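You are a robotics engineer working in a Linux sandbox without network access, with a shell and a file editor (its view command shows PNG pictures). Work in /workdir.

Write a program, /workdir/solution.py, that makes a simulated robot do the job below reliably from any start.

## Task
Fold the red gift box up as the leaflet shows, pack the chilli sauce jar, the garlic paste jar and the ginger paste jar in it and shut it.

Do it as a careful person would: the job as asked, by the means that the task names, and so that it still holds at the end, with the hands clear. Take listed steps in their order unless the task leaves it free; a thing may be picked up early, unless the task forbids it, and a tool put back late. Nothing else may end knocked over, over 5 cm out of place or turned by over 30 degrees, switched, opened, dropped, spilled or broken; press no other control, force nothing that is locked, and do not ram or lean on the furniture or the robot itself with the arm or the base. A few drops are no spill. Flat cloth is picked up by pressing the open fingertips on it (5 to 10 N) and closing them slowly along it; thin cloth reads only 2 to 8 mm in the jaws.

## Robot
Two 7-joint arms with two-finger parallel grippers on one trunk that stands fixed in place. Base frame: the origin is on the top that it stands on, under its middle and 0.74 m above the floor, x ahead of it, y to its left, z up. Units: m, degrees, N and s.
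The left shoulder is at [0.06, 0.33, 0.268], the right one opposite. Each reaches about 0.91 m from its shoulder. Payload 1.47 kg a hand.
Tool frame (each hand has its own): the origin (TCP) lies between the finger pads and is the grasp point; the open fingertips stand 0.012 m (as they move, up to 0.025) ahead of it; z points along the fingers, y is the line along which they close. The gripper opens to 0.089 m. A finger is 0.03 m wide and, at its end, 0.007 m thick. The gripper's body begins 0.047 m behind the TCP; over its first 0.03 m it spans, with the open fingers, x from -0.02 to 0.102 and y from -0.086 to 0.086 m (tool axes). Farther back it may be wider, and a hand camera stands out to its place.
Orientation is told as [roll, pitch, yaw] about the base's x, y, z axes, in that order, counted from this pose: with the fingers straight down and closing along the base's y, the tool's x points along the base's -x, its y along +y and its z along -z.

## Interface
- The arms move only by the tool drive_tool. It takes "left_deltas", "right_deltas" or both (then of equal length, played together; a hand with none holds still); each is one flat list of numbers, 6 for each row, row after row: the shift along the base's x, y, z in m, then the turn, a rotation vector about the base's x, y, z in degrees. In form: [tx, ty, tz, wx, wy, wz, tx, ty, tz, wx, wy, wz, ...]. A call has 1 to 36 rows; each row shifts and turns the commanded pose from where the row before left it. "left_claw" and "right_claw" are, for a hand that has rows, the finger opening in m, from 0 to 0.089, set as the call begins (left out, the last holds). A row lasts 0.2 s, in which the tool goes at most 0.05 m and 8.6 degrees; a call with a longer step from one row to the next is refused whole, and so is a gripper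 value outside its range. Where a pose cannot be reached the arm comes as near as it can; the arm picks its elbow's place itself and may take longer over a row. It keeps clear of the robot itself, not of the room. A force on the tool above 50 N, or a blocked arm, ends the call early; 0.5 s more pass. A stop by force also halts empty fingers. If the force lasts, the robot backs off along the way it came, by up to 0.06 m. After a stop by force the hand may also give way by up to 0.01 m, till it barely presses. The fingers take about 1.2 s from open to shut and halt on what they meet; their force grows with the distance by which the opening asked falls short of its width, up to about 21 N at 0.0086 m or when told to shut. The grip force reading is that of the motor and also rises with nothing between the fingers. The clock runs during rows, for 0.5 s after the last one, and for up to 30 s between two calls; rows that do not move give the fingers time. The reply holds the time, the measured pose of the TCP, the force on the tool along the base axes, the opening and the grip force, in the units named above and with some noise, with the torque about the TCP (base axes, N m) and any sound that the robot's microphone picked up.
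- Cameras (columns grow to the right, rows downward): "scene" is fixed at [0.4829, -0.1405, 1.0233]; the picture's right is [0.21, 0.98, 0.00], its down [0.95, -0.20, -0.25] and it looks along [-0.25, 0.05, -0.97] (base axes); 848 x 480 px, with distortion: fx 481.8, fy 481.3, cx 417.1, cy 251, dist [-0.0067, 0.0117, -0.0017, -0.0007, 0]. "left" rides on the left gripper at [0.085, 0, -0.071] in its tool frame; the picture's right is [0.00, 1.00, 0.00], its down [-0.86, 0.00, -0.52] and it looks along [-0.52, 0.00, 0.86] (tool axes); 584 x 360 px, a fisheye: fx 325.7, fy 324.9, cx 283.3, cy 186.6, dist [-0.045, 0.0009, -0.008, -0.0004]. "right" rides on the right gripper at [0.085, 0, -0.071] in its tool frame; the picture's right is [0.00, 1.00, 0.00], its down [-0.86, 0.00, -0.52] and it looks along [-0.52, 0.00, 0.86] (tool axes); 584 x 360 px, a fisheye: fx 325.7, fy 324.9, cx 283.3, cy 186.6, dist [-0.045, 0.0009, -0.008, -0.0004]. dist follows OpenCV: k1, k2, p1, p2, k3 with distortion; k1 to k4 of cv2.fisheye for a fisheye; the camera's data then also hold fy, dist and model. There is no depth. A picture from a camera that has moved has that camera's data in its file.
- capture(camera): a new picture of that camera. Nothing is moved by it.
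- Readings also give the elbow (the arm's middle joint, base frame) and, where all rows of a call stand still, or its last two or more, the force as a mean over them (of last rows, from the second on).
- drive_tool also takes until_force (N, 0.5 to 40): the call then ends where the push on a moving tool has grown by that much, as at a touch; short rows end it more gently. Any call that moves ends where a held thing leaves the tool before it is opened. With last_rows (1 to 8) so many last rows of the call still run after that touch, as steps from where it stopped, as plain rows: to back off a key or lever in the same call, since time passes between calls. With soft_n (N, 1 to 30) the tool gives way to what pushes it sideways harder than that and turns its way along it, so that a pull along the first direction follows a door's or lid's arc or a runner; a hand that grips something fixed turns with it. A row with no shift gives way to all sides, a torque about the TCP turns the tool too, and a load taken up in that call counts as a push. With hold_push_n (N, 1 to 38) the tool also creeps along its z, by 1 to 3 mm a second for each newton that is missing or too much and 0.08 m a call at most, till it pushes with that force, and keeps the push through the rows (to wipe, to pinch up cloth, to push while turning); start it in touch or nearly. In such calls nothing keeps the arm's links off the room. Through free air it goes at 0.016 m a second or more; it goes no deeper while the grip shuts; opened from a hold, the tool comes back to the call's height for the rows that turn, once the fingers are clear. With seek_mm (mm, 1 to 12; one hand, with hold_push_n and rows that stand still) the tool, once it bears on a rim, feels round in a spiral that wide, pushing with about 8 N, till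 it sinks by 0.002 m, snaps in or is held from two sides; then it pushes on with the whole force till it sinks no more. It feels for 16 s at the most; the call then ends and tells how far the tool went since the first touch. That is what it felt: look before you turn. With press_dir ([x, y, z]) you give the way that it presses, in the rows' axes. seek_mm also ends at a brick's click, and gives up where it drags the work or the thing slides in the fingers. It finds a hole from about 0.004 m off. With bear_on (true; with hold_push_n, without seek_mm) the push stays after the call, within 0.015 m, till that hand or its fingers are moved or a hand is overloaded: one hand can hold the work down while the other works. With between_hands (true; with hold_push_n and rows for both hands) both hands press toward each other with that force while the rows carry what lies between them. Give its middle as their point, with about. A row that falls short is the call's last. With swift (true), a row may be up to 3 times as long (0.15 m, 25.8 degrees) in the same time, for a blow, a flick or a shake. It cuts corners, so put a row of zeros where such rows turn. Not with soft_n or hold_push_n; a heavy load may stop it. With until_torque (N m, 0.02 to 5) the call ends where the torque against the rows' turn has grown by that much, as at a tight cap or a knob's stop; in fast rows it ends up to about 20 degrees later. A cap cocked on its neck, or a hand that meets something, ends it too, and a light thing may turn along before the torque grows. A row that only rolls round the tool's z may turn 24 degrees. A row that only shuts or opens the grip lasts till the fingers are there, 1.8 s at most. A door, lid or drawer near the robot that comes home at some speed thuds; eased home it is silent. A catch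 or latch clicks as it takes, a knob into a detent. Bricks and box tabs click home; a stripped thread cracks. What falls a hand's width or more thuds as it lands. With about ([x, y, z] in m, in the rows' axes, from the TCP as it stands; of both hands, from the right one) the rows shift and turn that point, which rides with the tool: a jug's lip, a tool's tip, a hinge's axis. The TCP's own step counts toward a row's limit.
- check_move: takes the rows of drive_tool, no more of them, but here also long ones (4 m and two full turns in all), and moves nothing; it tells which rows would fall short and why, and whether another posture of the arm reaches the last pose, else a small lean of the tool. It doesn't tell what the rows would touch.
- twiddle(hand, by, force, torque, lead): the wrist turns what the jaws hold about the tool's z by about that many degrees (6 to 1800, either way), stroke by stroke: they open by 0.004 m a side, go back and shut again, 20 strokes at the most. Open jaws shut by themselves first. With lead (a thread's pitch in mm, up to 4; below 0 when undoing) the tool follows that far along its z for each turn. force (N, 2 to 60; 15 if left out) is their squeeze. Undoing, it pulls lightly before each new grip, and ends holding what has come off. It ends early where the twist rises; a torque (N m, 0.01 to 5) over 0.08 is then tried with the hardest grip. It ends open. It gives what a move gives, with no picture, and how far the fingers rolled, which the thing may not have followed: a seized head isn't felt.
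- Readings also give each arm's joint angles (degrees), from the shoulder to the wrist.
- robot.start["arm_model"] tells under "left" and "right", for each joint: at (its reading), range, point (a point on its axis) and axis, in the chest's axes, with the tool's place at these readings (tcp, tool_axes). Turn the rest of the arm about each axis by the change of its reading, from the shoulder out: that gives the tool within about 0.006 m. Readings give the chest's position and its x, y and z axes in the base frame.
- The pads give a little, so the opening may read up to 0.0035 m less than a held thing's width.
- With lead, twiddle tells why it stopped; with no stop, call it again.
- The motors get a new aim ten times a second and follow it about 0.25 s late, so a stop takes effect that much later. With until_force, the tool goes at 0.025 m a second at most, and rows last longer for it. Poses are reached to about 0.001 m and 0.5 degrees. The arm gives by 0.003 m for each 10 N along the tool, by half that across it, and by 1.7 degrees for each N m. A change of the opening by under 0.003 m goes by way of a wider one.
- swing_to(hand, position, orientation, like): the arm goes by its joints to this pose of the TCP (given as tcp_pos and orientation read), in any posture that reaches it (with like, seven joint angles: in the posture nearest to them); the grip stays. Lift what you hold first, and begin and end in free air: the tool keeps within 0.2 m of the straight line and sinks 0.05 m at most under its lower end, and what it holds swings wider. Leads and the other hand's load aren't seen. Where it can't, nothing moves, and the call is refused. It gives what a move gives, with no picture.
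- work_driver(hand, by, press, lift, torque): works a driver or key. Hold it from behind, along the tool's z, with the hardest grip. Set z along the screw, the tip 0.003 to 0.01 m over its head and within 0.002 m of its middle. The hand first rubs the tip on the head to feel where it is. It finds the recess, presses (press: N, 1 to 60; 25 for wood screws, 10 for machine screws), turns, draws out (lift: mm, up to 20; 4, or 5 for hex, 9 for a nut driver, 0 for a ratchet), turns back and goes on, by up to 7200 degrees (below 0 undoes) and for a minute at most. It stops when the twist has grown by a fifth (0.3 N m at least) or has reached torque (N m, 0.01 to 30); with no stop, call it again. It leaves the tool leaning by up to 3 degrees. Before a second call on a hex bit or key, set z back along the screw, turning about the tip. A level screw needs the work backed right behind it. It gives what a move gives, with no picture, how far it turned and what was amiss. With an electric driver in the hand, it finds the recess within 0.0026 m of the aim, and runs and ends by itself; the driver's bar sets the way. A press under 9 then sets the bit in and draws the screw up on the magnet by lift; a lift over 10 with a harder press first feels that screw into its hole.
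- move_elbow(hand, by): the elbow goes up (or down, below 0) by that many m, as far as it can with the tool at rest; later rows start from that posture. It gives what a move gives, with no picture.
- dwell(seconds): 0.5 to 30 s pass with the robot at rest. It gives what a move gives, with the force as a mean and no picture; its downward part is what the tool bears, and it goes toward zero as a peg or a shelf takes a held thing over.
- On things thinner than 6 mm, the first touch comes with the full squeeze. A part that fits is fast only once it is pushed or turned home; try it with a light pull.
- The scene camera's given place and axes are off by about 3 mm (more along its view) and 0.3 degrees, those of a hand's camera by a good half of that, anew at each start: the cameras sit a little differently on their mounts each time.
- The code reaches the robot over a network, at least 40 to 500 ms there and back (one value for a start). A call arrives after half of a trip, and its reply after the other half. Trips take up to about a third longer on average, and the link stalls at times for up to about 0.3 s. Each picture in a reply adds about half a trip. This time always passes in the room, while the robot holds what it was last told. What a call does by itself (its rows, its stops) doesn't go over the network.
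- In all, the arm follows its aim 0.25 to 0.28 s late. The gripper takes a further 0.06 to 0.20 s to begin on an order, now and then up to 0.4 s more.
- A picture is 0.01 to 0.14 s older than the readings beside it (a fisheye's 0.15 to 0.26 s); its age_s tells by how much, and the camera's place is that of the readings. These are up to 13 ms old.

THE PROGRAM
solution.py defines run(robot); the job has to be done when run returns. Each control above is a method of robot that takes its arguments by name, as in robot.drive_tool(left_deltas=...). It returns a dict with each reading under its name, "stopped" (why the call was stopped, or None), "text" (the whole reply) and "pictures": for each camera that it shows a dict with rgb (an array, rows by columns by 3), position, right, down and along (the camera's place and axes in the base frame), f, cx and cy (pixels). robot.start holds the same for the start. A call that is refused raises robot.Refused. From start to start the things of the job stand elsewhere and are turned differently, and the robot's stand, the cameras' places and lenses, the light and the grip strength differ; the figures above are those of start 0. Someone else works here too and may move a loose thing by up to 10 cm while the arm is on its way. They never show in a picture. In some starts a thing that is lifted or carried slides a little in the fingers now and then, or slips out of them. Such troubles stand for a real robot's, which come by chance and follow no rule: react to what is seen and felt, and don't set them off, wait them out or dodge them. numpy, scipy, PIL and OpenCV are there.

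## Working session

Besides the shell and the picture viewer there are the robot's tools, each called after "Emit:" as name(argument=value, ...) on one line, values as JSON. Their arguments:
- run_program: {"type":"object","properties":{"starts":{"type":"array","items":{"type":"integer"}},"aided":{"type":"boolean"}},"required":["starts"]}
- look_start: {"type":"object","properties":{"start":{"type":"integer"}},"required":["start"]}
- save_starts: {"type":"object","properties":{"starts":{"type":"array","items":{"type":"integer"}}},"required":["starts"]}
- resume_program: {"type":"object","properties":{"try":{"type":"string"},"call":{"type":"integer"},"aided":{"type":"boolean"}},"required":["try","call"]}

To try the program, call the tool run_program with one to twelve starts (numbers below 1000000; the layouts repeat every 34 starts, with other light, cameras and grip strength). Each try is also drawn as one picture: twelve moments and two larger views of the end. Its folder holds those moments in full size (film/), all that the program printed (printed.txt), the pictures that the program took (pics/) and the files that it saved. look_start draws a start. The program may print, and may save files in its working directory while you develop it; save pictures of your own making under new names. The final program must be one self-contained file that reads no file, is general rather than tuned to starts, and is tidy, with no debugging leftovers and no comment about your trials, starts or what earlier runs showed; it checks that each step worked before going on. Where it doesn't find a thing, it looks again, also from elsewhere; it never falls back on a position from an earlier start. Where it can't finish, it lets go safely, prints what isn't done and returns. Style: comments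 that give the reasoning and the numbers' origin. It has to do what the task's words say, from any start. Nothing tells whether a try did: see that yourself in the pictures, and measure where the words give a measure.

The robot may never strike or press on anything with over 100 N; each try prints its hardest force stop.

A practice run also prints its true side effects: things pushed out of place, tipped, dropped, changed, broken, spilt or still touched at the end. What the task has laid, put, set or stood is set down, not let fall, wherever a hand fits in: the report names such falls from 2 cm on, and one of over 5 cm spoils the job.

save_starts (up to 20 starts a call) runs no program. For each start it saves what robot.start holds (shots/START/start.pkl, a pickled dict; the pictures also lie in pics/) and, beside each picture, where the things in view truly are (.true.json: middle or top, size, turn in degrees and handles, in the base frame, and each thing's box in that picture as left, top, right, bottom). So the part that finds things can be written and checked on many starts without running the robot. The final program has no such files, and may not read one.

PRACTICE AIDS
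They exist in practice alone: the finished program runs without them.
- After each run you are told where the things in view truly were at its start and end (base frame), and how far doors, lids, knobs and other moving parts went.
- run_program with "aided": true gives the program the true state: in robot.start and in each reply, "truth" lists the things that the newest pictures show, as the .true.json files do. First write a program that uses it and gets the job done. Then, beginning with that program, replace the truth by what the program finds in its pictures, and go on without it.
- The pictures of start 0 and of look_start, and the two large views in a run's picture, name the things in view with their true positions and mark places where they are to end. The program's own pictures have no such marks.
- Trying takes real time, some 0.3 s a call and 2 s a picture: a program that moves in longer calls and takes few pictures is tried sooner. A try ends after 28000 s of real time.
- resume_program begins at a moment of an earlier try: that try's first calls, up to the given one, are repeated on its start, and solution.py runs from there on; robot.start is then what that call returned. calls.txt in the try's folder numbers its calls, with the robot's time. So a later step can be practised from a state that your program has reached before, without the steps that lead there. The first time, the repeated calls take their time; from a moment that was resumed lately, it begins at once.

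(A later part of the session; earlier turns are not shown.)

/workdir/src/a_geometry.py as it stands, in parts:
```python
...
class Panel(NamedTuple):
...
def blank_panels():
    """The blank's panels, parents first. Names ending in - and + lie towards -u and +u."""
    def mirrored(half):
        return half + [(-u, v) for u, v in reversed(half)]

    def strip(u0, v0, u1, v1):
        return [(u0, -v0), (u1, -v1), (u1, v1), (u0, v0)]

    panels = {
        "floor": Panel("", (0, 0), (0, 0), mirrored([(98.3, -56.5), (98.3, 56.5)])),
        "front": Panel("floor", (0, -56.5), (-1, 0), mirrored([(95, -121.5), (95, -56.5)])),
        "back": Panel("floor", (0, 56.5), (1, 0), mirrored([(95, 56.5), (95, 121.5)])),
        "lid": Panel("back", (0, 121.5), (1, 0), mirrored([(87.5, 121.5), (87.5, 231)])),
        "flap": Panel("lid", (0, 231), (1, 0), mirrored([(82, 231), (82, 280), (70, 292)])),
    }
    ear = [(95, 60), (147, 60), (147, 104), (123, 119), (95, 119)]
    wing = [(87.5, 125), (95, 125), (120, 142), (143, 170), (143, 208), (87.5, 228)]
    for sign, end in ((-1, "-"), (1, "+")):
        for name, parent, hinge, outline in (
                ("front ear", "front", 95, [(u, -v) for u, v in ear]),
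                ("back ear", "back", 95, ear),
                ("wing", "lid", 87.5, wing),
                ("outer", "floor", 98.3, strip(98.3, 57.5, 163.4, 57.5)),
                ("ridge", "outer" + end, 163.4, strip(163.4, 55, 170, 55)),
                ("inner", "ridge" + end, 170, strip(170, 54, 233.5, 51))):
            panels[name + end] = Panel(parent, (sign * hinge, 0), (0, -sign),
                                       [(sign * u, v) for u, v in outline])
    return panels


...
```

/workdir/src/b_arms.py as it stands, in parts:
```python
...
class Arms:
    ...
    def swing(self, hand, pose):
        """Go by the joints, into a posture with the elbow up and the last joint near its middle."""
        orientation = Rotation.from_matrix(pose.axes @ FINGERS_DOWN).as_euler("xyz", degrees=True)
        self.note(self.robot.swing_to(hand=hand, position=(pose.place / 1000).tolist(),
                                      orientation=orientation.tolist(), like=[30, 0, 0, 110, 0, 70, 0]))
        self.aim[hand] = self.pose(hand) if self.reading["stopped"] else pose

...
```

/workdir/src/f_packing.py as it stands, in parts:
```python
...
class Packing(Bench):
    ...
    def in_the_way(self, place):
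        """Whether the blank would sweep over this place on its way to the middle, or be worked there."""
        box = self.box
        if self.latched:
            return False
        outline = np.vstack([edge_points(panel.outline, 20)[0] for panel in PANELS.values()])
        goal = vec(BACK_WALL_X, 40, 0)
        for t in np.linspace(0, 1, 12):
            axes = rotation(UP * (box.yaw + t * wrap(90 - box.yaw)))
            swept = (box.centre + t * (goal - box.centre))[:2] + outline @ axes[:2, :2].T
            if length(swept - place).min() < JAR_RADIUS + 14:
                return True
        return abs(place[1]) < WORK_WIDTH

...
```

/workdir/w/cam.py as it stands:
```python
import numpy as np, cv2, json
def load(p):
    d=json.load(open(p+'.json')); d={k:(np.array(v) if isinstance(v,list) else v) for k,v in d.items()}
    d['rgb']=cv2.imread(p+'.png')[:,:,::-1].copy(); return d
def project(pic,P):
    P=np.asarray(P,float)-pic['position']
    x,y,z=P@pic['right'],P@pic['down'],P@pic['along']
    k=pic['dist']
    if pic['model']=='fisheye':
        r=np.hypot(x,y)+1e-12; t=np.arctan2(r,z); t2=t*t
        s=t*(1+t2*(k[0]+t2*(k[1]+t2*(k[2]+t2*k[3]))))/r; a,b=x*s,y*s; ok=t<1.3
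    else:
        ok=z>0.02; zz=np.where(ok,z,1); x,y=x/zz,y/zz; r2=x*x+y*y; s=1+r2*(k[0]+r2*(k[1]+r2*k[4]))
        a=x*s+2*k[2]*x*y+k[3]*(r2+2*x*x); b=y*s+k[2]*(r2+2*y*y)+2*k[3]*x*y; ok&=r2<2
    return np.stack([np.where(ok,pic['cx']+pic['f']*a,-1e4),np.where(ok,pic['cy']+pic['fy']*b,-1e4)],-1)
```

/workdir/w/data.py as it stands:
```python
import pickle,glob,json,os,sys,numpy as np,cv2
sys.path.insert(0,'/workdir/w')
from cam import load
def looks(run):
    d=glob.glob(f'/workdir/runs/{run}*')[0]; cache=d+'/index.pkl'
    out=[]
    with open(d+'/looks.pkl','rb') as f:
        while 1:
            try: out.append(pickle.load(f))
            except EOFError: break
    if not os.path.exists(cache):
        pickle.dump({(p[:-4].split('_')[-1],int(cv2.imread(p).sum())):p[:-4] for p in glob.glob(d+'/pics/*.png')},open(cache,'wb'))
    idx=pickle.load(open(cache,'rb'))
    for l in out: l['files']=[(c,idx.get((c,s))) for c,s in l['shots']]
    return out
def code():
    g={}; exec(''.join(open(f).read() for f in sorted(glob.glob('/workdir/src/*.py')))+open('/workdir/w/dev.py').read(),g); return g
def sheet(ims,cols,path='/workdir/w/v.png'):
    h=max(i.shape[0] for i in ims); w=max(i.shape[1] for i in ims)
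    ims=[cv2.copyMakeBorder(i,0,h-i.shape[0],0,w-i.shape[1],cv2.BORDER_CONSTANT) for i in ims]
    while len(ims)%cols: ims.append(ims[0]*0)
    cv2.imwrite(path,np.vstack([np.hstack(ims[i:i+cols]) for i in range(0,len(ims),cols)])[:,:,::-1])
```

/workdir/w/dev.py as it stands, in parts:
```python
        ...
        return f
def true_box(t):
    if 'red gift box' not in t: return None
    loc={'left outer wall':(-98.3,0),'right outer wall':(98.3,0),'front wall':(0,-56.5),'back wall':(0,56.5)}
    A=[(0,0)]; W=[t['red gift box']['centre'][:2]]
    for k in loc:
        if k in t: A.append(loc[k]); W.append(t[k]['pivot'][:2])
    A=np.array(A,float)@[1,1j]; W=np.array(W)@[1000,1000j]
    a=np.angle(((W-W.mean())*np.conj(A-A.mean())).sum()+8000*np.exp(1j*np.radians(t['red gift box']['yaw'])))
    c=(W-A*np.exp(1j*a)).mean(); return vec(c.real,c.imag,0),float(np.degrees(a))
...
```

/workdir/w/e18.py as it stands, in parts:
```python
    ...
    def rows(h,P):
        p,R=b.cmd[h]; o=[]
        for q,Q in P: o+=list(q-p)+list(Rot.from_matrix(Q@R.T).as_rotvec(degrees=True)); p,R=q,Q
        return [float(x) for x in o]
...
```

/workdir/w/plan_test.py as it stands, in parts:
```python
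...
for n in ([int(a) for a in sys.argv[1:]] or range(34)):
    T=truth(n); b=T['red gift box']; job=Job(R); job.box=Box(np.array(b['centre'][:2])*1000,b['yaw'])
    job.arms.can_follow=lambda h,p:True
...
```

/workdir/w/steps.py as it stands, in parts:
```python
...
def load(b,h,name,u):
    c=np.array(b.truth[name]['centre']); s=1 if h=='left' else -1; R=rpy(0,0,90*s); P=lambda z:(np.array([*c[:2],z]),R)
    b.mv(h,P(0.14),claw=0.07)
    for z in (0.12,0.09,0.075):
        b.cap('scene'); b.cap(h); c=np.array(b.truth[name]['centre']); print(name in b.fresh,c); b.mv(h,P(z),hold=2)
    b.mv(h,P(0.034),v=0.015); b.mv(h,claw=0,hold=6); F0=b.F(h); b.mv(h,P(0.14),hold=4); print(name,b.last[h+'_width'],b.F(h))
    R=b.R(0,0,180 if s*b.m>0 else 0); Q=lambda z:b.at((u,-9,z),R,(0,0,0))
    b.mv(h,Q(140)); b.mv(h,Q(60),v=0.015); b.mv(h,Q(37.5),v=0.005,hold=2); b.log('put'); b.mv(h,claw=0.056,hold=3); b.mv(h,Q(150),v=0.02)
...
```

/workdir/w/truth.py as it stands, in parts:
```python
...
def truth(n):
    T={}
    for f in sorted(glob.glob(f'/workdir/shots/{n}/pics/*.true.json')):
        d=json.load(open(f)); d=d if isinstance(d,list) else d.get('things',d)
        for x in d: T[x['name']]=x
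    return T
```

View /workdir/w/v.png

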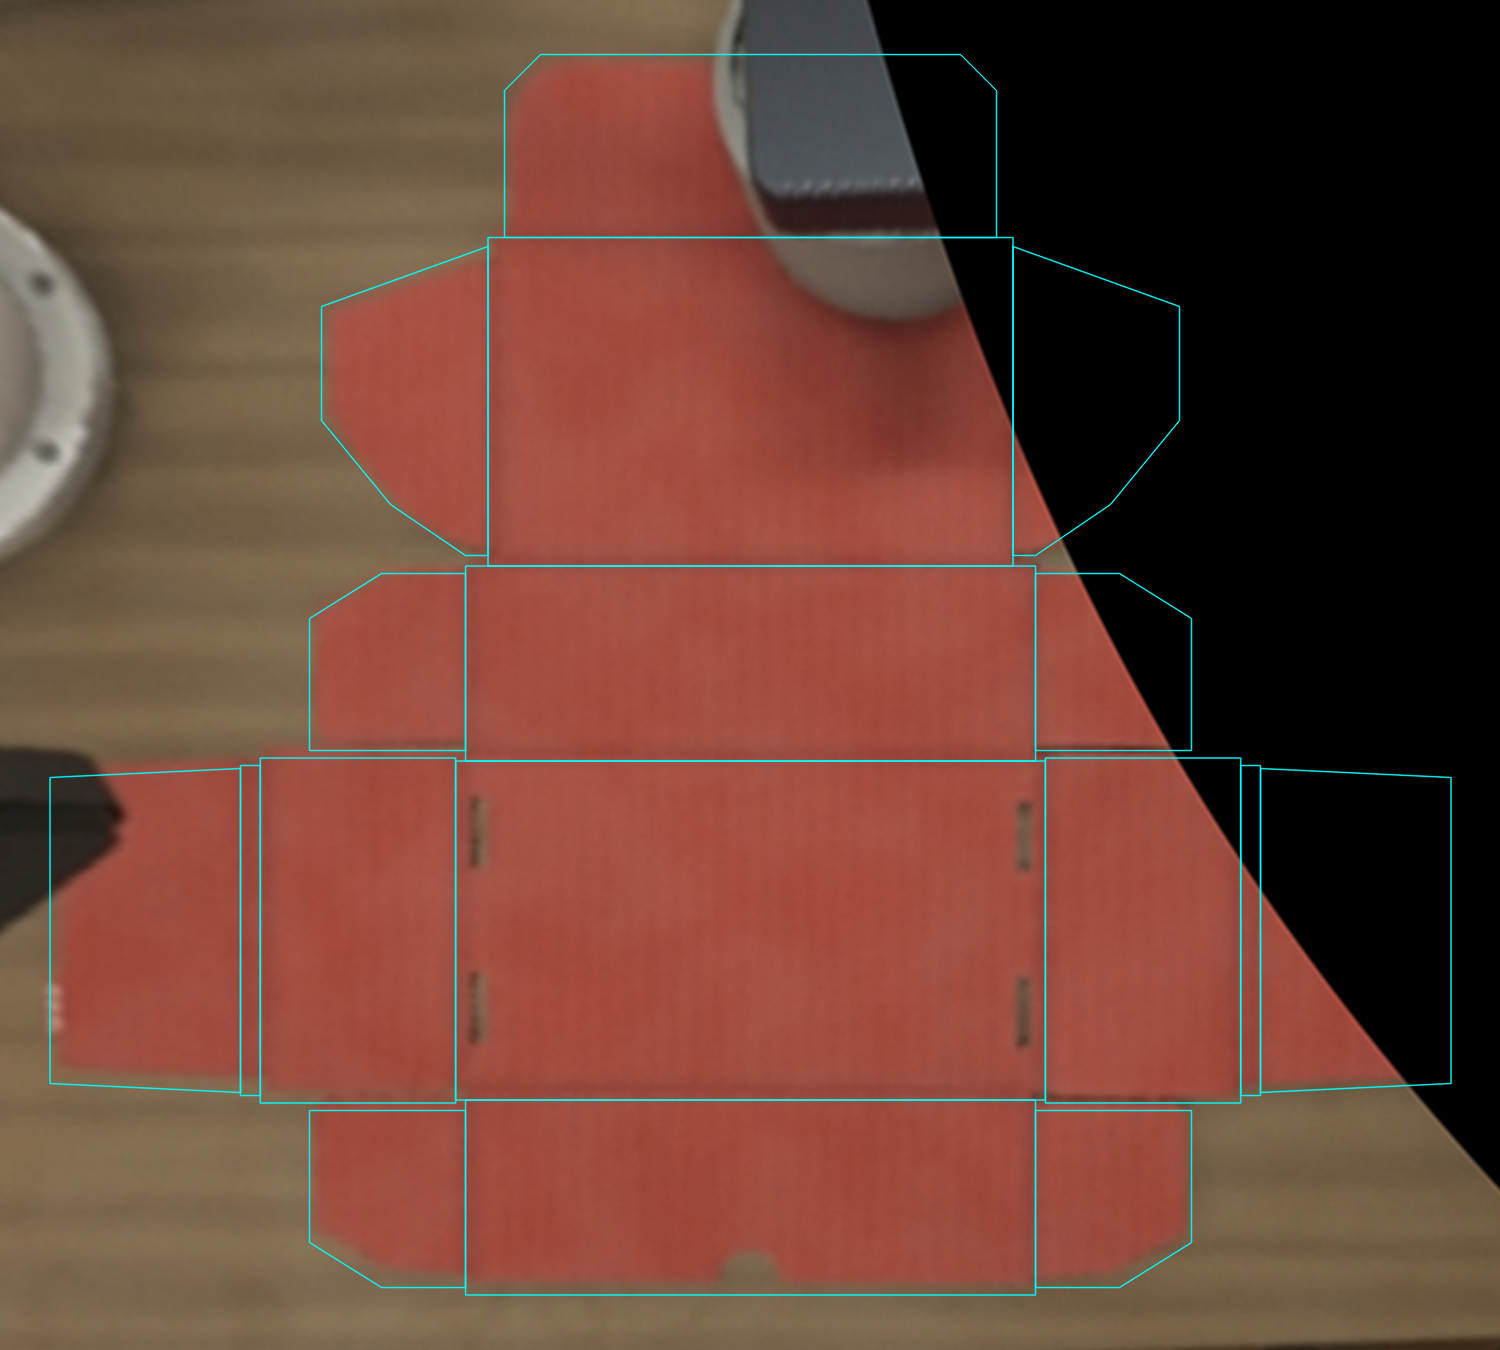

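```bash
cd /workdir && cat > /tmp/avg.py <<'E'
import sys; sys.path.insert(0,'/workdir/w')
from data import *; from cam import project; from truth import truth
g=code(); S=3; U,V=np.meshgrid(np.arange(-250,250.1,1/S),np.arange(310,-140,-1/S))
acc=np.zeros(U.shape); W=acc+1e-6
def add(pic,c,yaw):
    global acc,W
    A=g['rotation']([0,0,yaw]); P=(c+np.stack([U,V,U*0+3],-1)@A.T)/1000; m=project(pic,P).astype(np.float32)
    im=cv2.remap(pic['rgb'],m[...,0],m[...,1],cv2.INTER_LINEAR).astype(np.float32)+2
    red=np.log(im[...,0]/im[...,1]); ok=((im[...,0]>1.2*im[...,2])&(im[...,0]>60)).astype(np.uint8)
    ok=cv2.erode(ok,np.ones((21,21),np.uint8))>0
    inside=ok&(abs(U)<90)&(abs(V)<100); out=ok&(abs(U)>160)&(abs(V)>70)&(red<0.55)
    if inside.sum()<5000 or out.sum()<3000: return
    hi,lo=np.median(red[inside]),np.median(red[out]); d=np.linalg.norm(P-pic['position'],axis=-1)/pic['f']*1000; h=(pic['position'][2]/np.linalg.norm(P-pic['position'],axis=-1))
    w=ok*(h/d)**2
    acc+=w*np.clip((red-lo)/(hi-lo),-.2,1.2); W+=w
for n in range(34):
    T={k.replace('red gift box ',''):x for k,x in truth(n).items()}; c,yaw=g['true_box'](T)
    for cam in ('left','right','scene'): add(load(glob.glob(f'/workdir/shots/{n}/pics/*{cam}.png')[0][:-4]),c,yaw)
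for run in ('053_start0','053_start12','053_start23','053_start14'):
    L=[l for l in looks(run) if l['tag']=='survey']; T={}
    for l in L: T.update(l['truth'])
    for l in L:
        for cam,f in l['files']: add(load(f),*g['true_box'](T))
acc=(acc+acc[:,::-1])/(W+W[:,::-1]); np.save('/tmp/avg.npy',acc)
im=cv2.cvtColor((np.clip(acc,0,1)*200).astype(np.uint8),cv2.COLOR_GRAY2RGB)
for p in g['PANELS'].values():
    q=np.array([((u+250)*S,(310-v)*S) for u,v in p.outline]); cv2.polylines(im,[np.round(q*8).astype(np.int32)],True,(255,0,0),1,cv2.LINE_AA,3)
sheet([im[:,700:]],1)
cs=cv2.findContours((cv2.resize(acc,None,fx=2,fy=2)>0.5).astype(np.uint8),cv2.RETR_EXTERNAL,cv2.CHAIN_APPROX_NONE)[0]; c=max(cs,key=len)
q=(cv2.approxPolyDP(c,3,True)[:,0]-0.5)/6; q=np.c_[q[:,0]-250,310-q[:,1]]; print(np.round(q[q[:,0]>-15],1).tolist())
E
python3 /tmp/avg.py
```

```text
[[-12.2, -119.8], [-6.4, -113.1], [-0.9, -110.8], [1.9, -110.9], [5.8, -112.6], [12.2, -119.8], [18.4, -121.1], [88.8, -121.1], [94.8, -120.4], [100.2, -118.8], [121.6, -116.8], [128.8, -113.8], [144.9, -104.1], [146.8, -101.6], [147.4, -98.2], [147.6, -67.4], [146.2, -60.4], [147.2, -59.1], [150.1, -58.1], [161.4, -57.2], [170.1, -53.6], [228.1, -50.6], [231.4, -49.2], [233.1, -45.8], [233.8, -38.6], [232.9, -33.1], [233.6, -18.8], [232.6, 3.1], [233.2, 19.4], [232.6, 35.2], [233.6, 41.8], [231.4, 49.2], [227.8, 51.1], [217.2, 52.1], [170.8, 54.1], [161.4, 57.4], [150.9, 58.6], [148.2, 59.6], [146.2, 62.2], [147.2, 71.1], [147.1, 95.4], [146.4, 100.1], [144.2, 104.1], [135.1, 110.1], [123.2, 116.2], [102.4, 119.6], [96.9, 122.2], [96.6, 124.1], [98.1, 125.9], [109.2, 132.1], [118.6, 139.4], [131.1, 153.1], [137.9, 163.1], [141.4, 169.9], [142.4, 175.1], [142.6, 188.9], [141.8, 199.2], [139.8, 204.2], [136.2, 207.1],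 [92.1, 223.8], [87.1, 227.8], [82.4, 235.8], [81.2, 239.2], [80.9, 266.9], [79.4, 275.1], [77.2, 279.8], [72.4, 285.2], [68.1, 287.9], [64.1, 289.2], [56.2, 289.9], [28.4, 288.8]]
```

View /workdir/w/v.png

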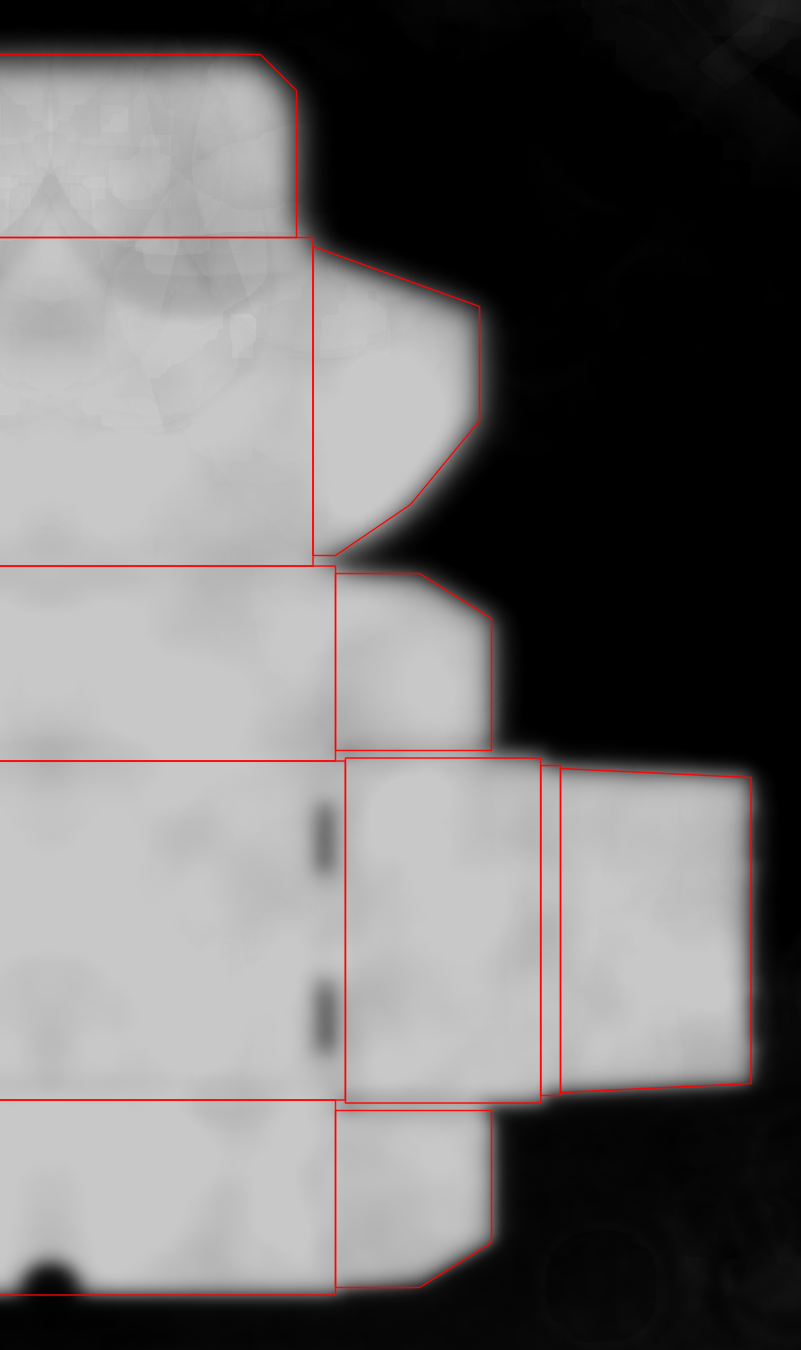

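```bash
cd /workdir && python3 - <<'E'
p='src/a_geometry.py'; s=open(p).read()
s=s.replace("mirrored([(82, 231), (82, 280), (70, 292)])","mirrored([(81, 231), (81, 270), (76, 282), (64, 289.5)])")
s=s.replace("ear = [(95, 60), (147, 60), (147, 104), (123, 119), (95, 119)]","ear = [(95, 60), (147.3, 60), (147.3, 103), (122, 117), (95, 119.4)]")
s=s.replace("wing = [(87.5, 125), (95, 125), (120, 142), (143, 170), (143, 208), (87.5, 228)]","wing = [(87.5, 124), (95, 124), (119, 139.5), (142.5, 169), (142.5, 205), (87.5, 225.5)]")
open(p,'w').write(s)
E
cat > /tmp/st.py <<'E'
import sys; sys.path.insert(0,'/workdir/w')
from data import *; from cam import project; from truth import truth
g=code(); rows=[]; tiles=[]
X,Y=np.meshgrid(np.arange(-32,32,.5),np.arange(-32,32,.5))
for n in range(34):
    T0=truth(n); T={k.replace('red gift box ',''):x for k,x in T0.items()}; c,yaw=g['true_box'](T); A=g['rotation']([0,0,yaw])
    for cam in ('left','right','scene'):
        pic=load(glob.glob(f'/workdir/shots/{n}/pics/*{cam}.png')[0][:-4]); im=cv2.GaussianBlur(pic['rgb'],(0,0),0.8).astype(np.float32)+6; red=np.log(im[...,0]/im[...,1])
        U,V=np.meshgrid(np.arange(-90,90,4),np.arange(-110,110,4)); m=project(pic,(c+np.stack([U,V,U*0+3],-1)@A.T)/1000).astype(np.float32)
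        a=cv2.remap(red,m[...,0],m[...,1],cv2.INTER_LINEAR); a=a[a>0.5]
        U,V=np.meshgrid(np.arange(0,290,4),np.arange(-420,500,4)); m=project(pic,np.stack([U,V,U*0],-1)/1000).astype(np.float32)
        b=cv2.remap(red,m[...,0],m[...,1],cv2.INTER_LINEAR); yl=cv2.remap(np.log(im[...,1]/im[...,2]),m[...,0],m[...,1],cv2.INTER_LINEAR); b=b[(yl>0.22)&(b<0.55)]
        if len(a)>200 and len(b)>200: rows.append([*np.percentile(a,[10,50,90]),*np.percentile(b,[10,50,90])])
        if n%2==0:
          for k,x in T0.items():
            if k.endswith('jar'):
                m=project(pic,np.stack([x['centre'][0]+X/1000,x['centre'][1]+Y/1000,X*0+.04],-1)).astype(np.float32); t=cv2.remap(pic['rgb'],m[...,0],m[...,1],cv2.INTER_CUBIC)
                if t.min(axis=2).mean()>20 and t[40:88,40:88].std()>14: tiles.append(t)
r=np.array(rows); print(np.round(np.percentile(r,[0,10,50,90,100],axis=0),2)); print(np.percentile(r[:,1]-r[:,4],[0,10,50,90,100]))
print(len(tiles)); sheet(tiles[:84],14)
E
python3 /tmp/st.py
```

```text
[[0.62 0.66 0.69 0.11 0.13 0.16]
 [0.67 0.71 0.74 0.14 0.16 0.18]
 [0.7  0.74 0.78 0.18 0.19 0.22]
 [0.75 0.79 0.83 0.22 0.24 0.27]
 [0.77 0.81 0.85 0.25 0.27 0.31]]
[0.50958309 0.52071535 0.54627997 0.56650189 0.57063489]
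78
```

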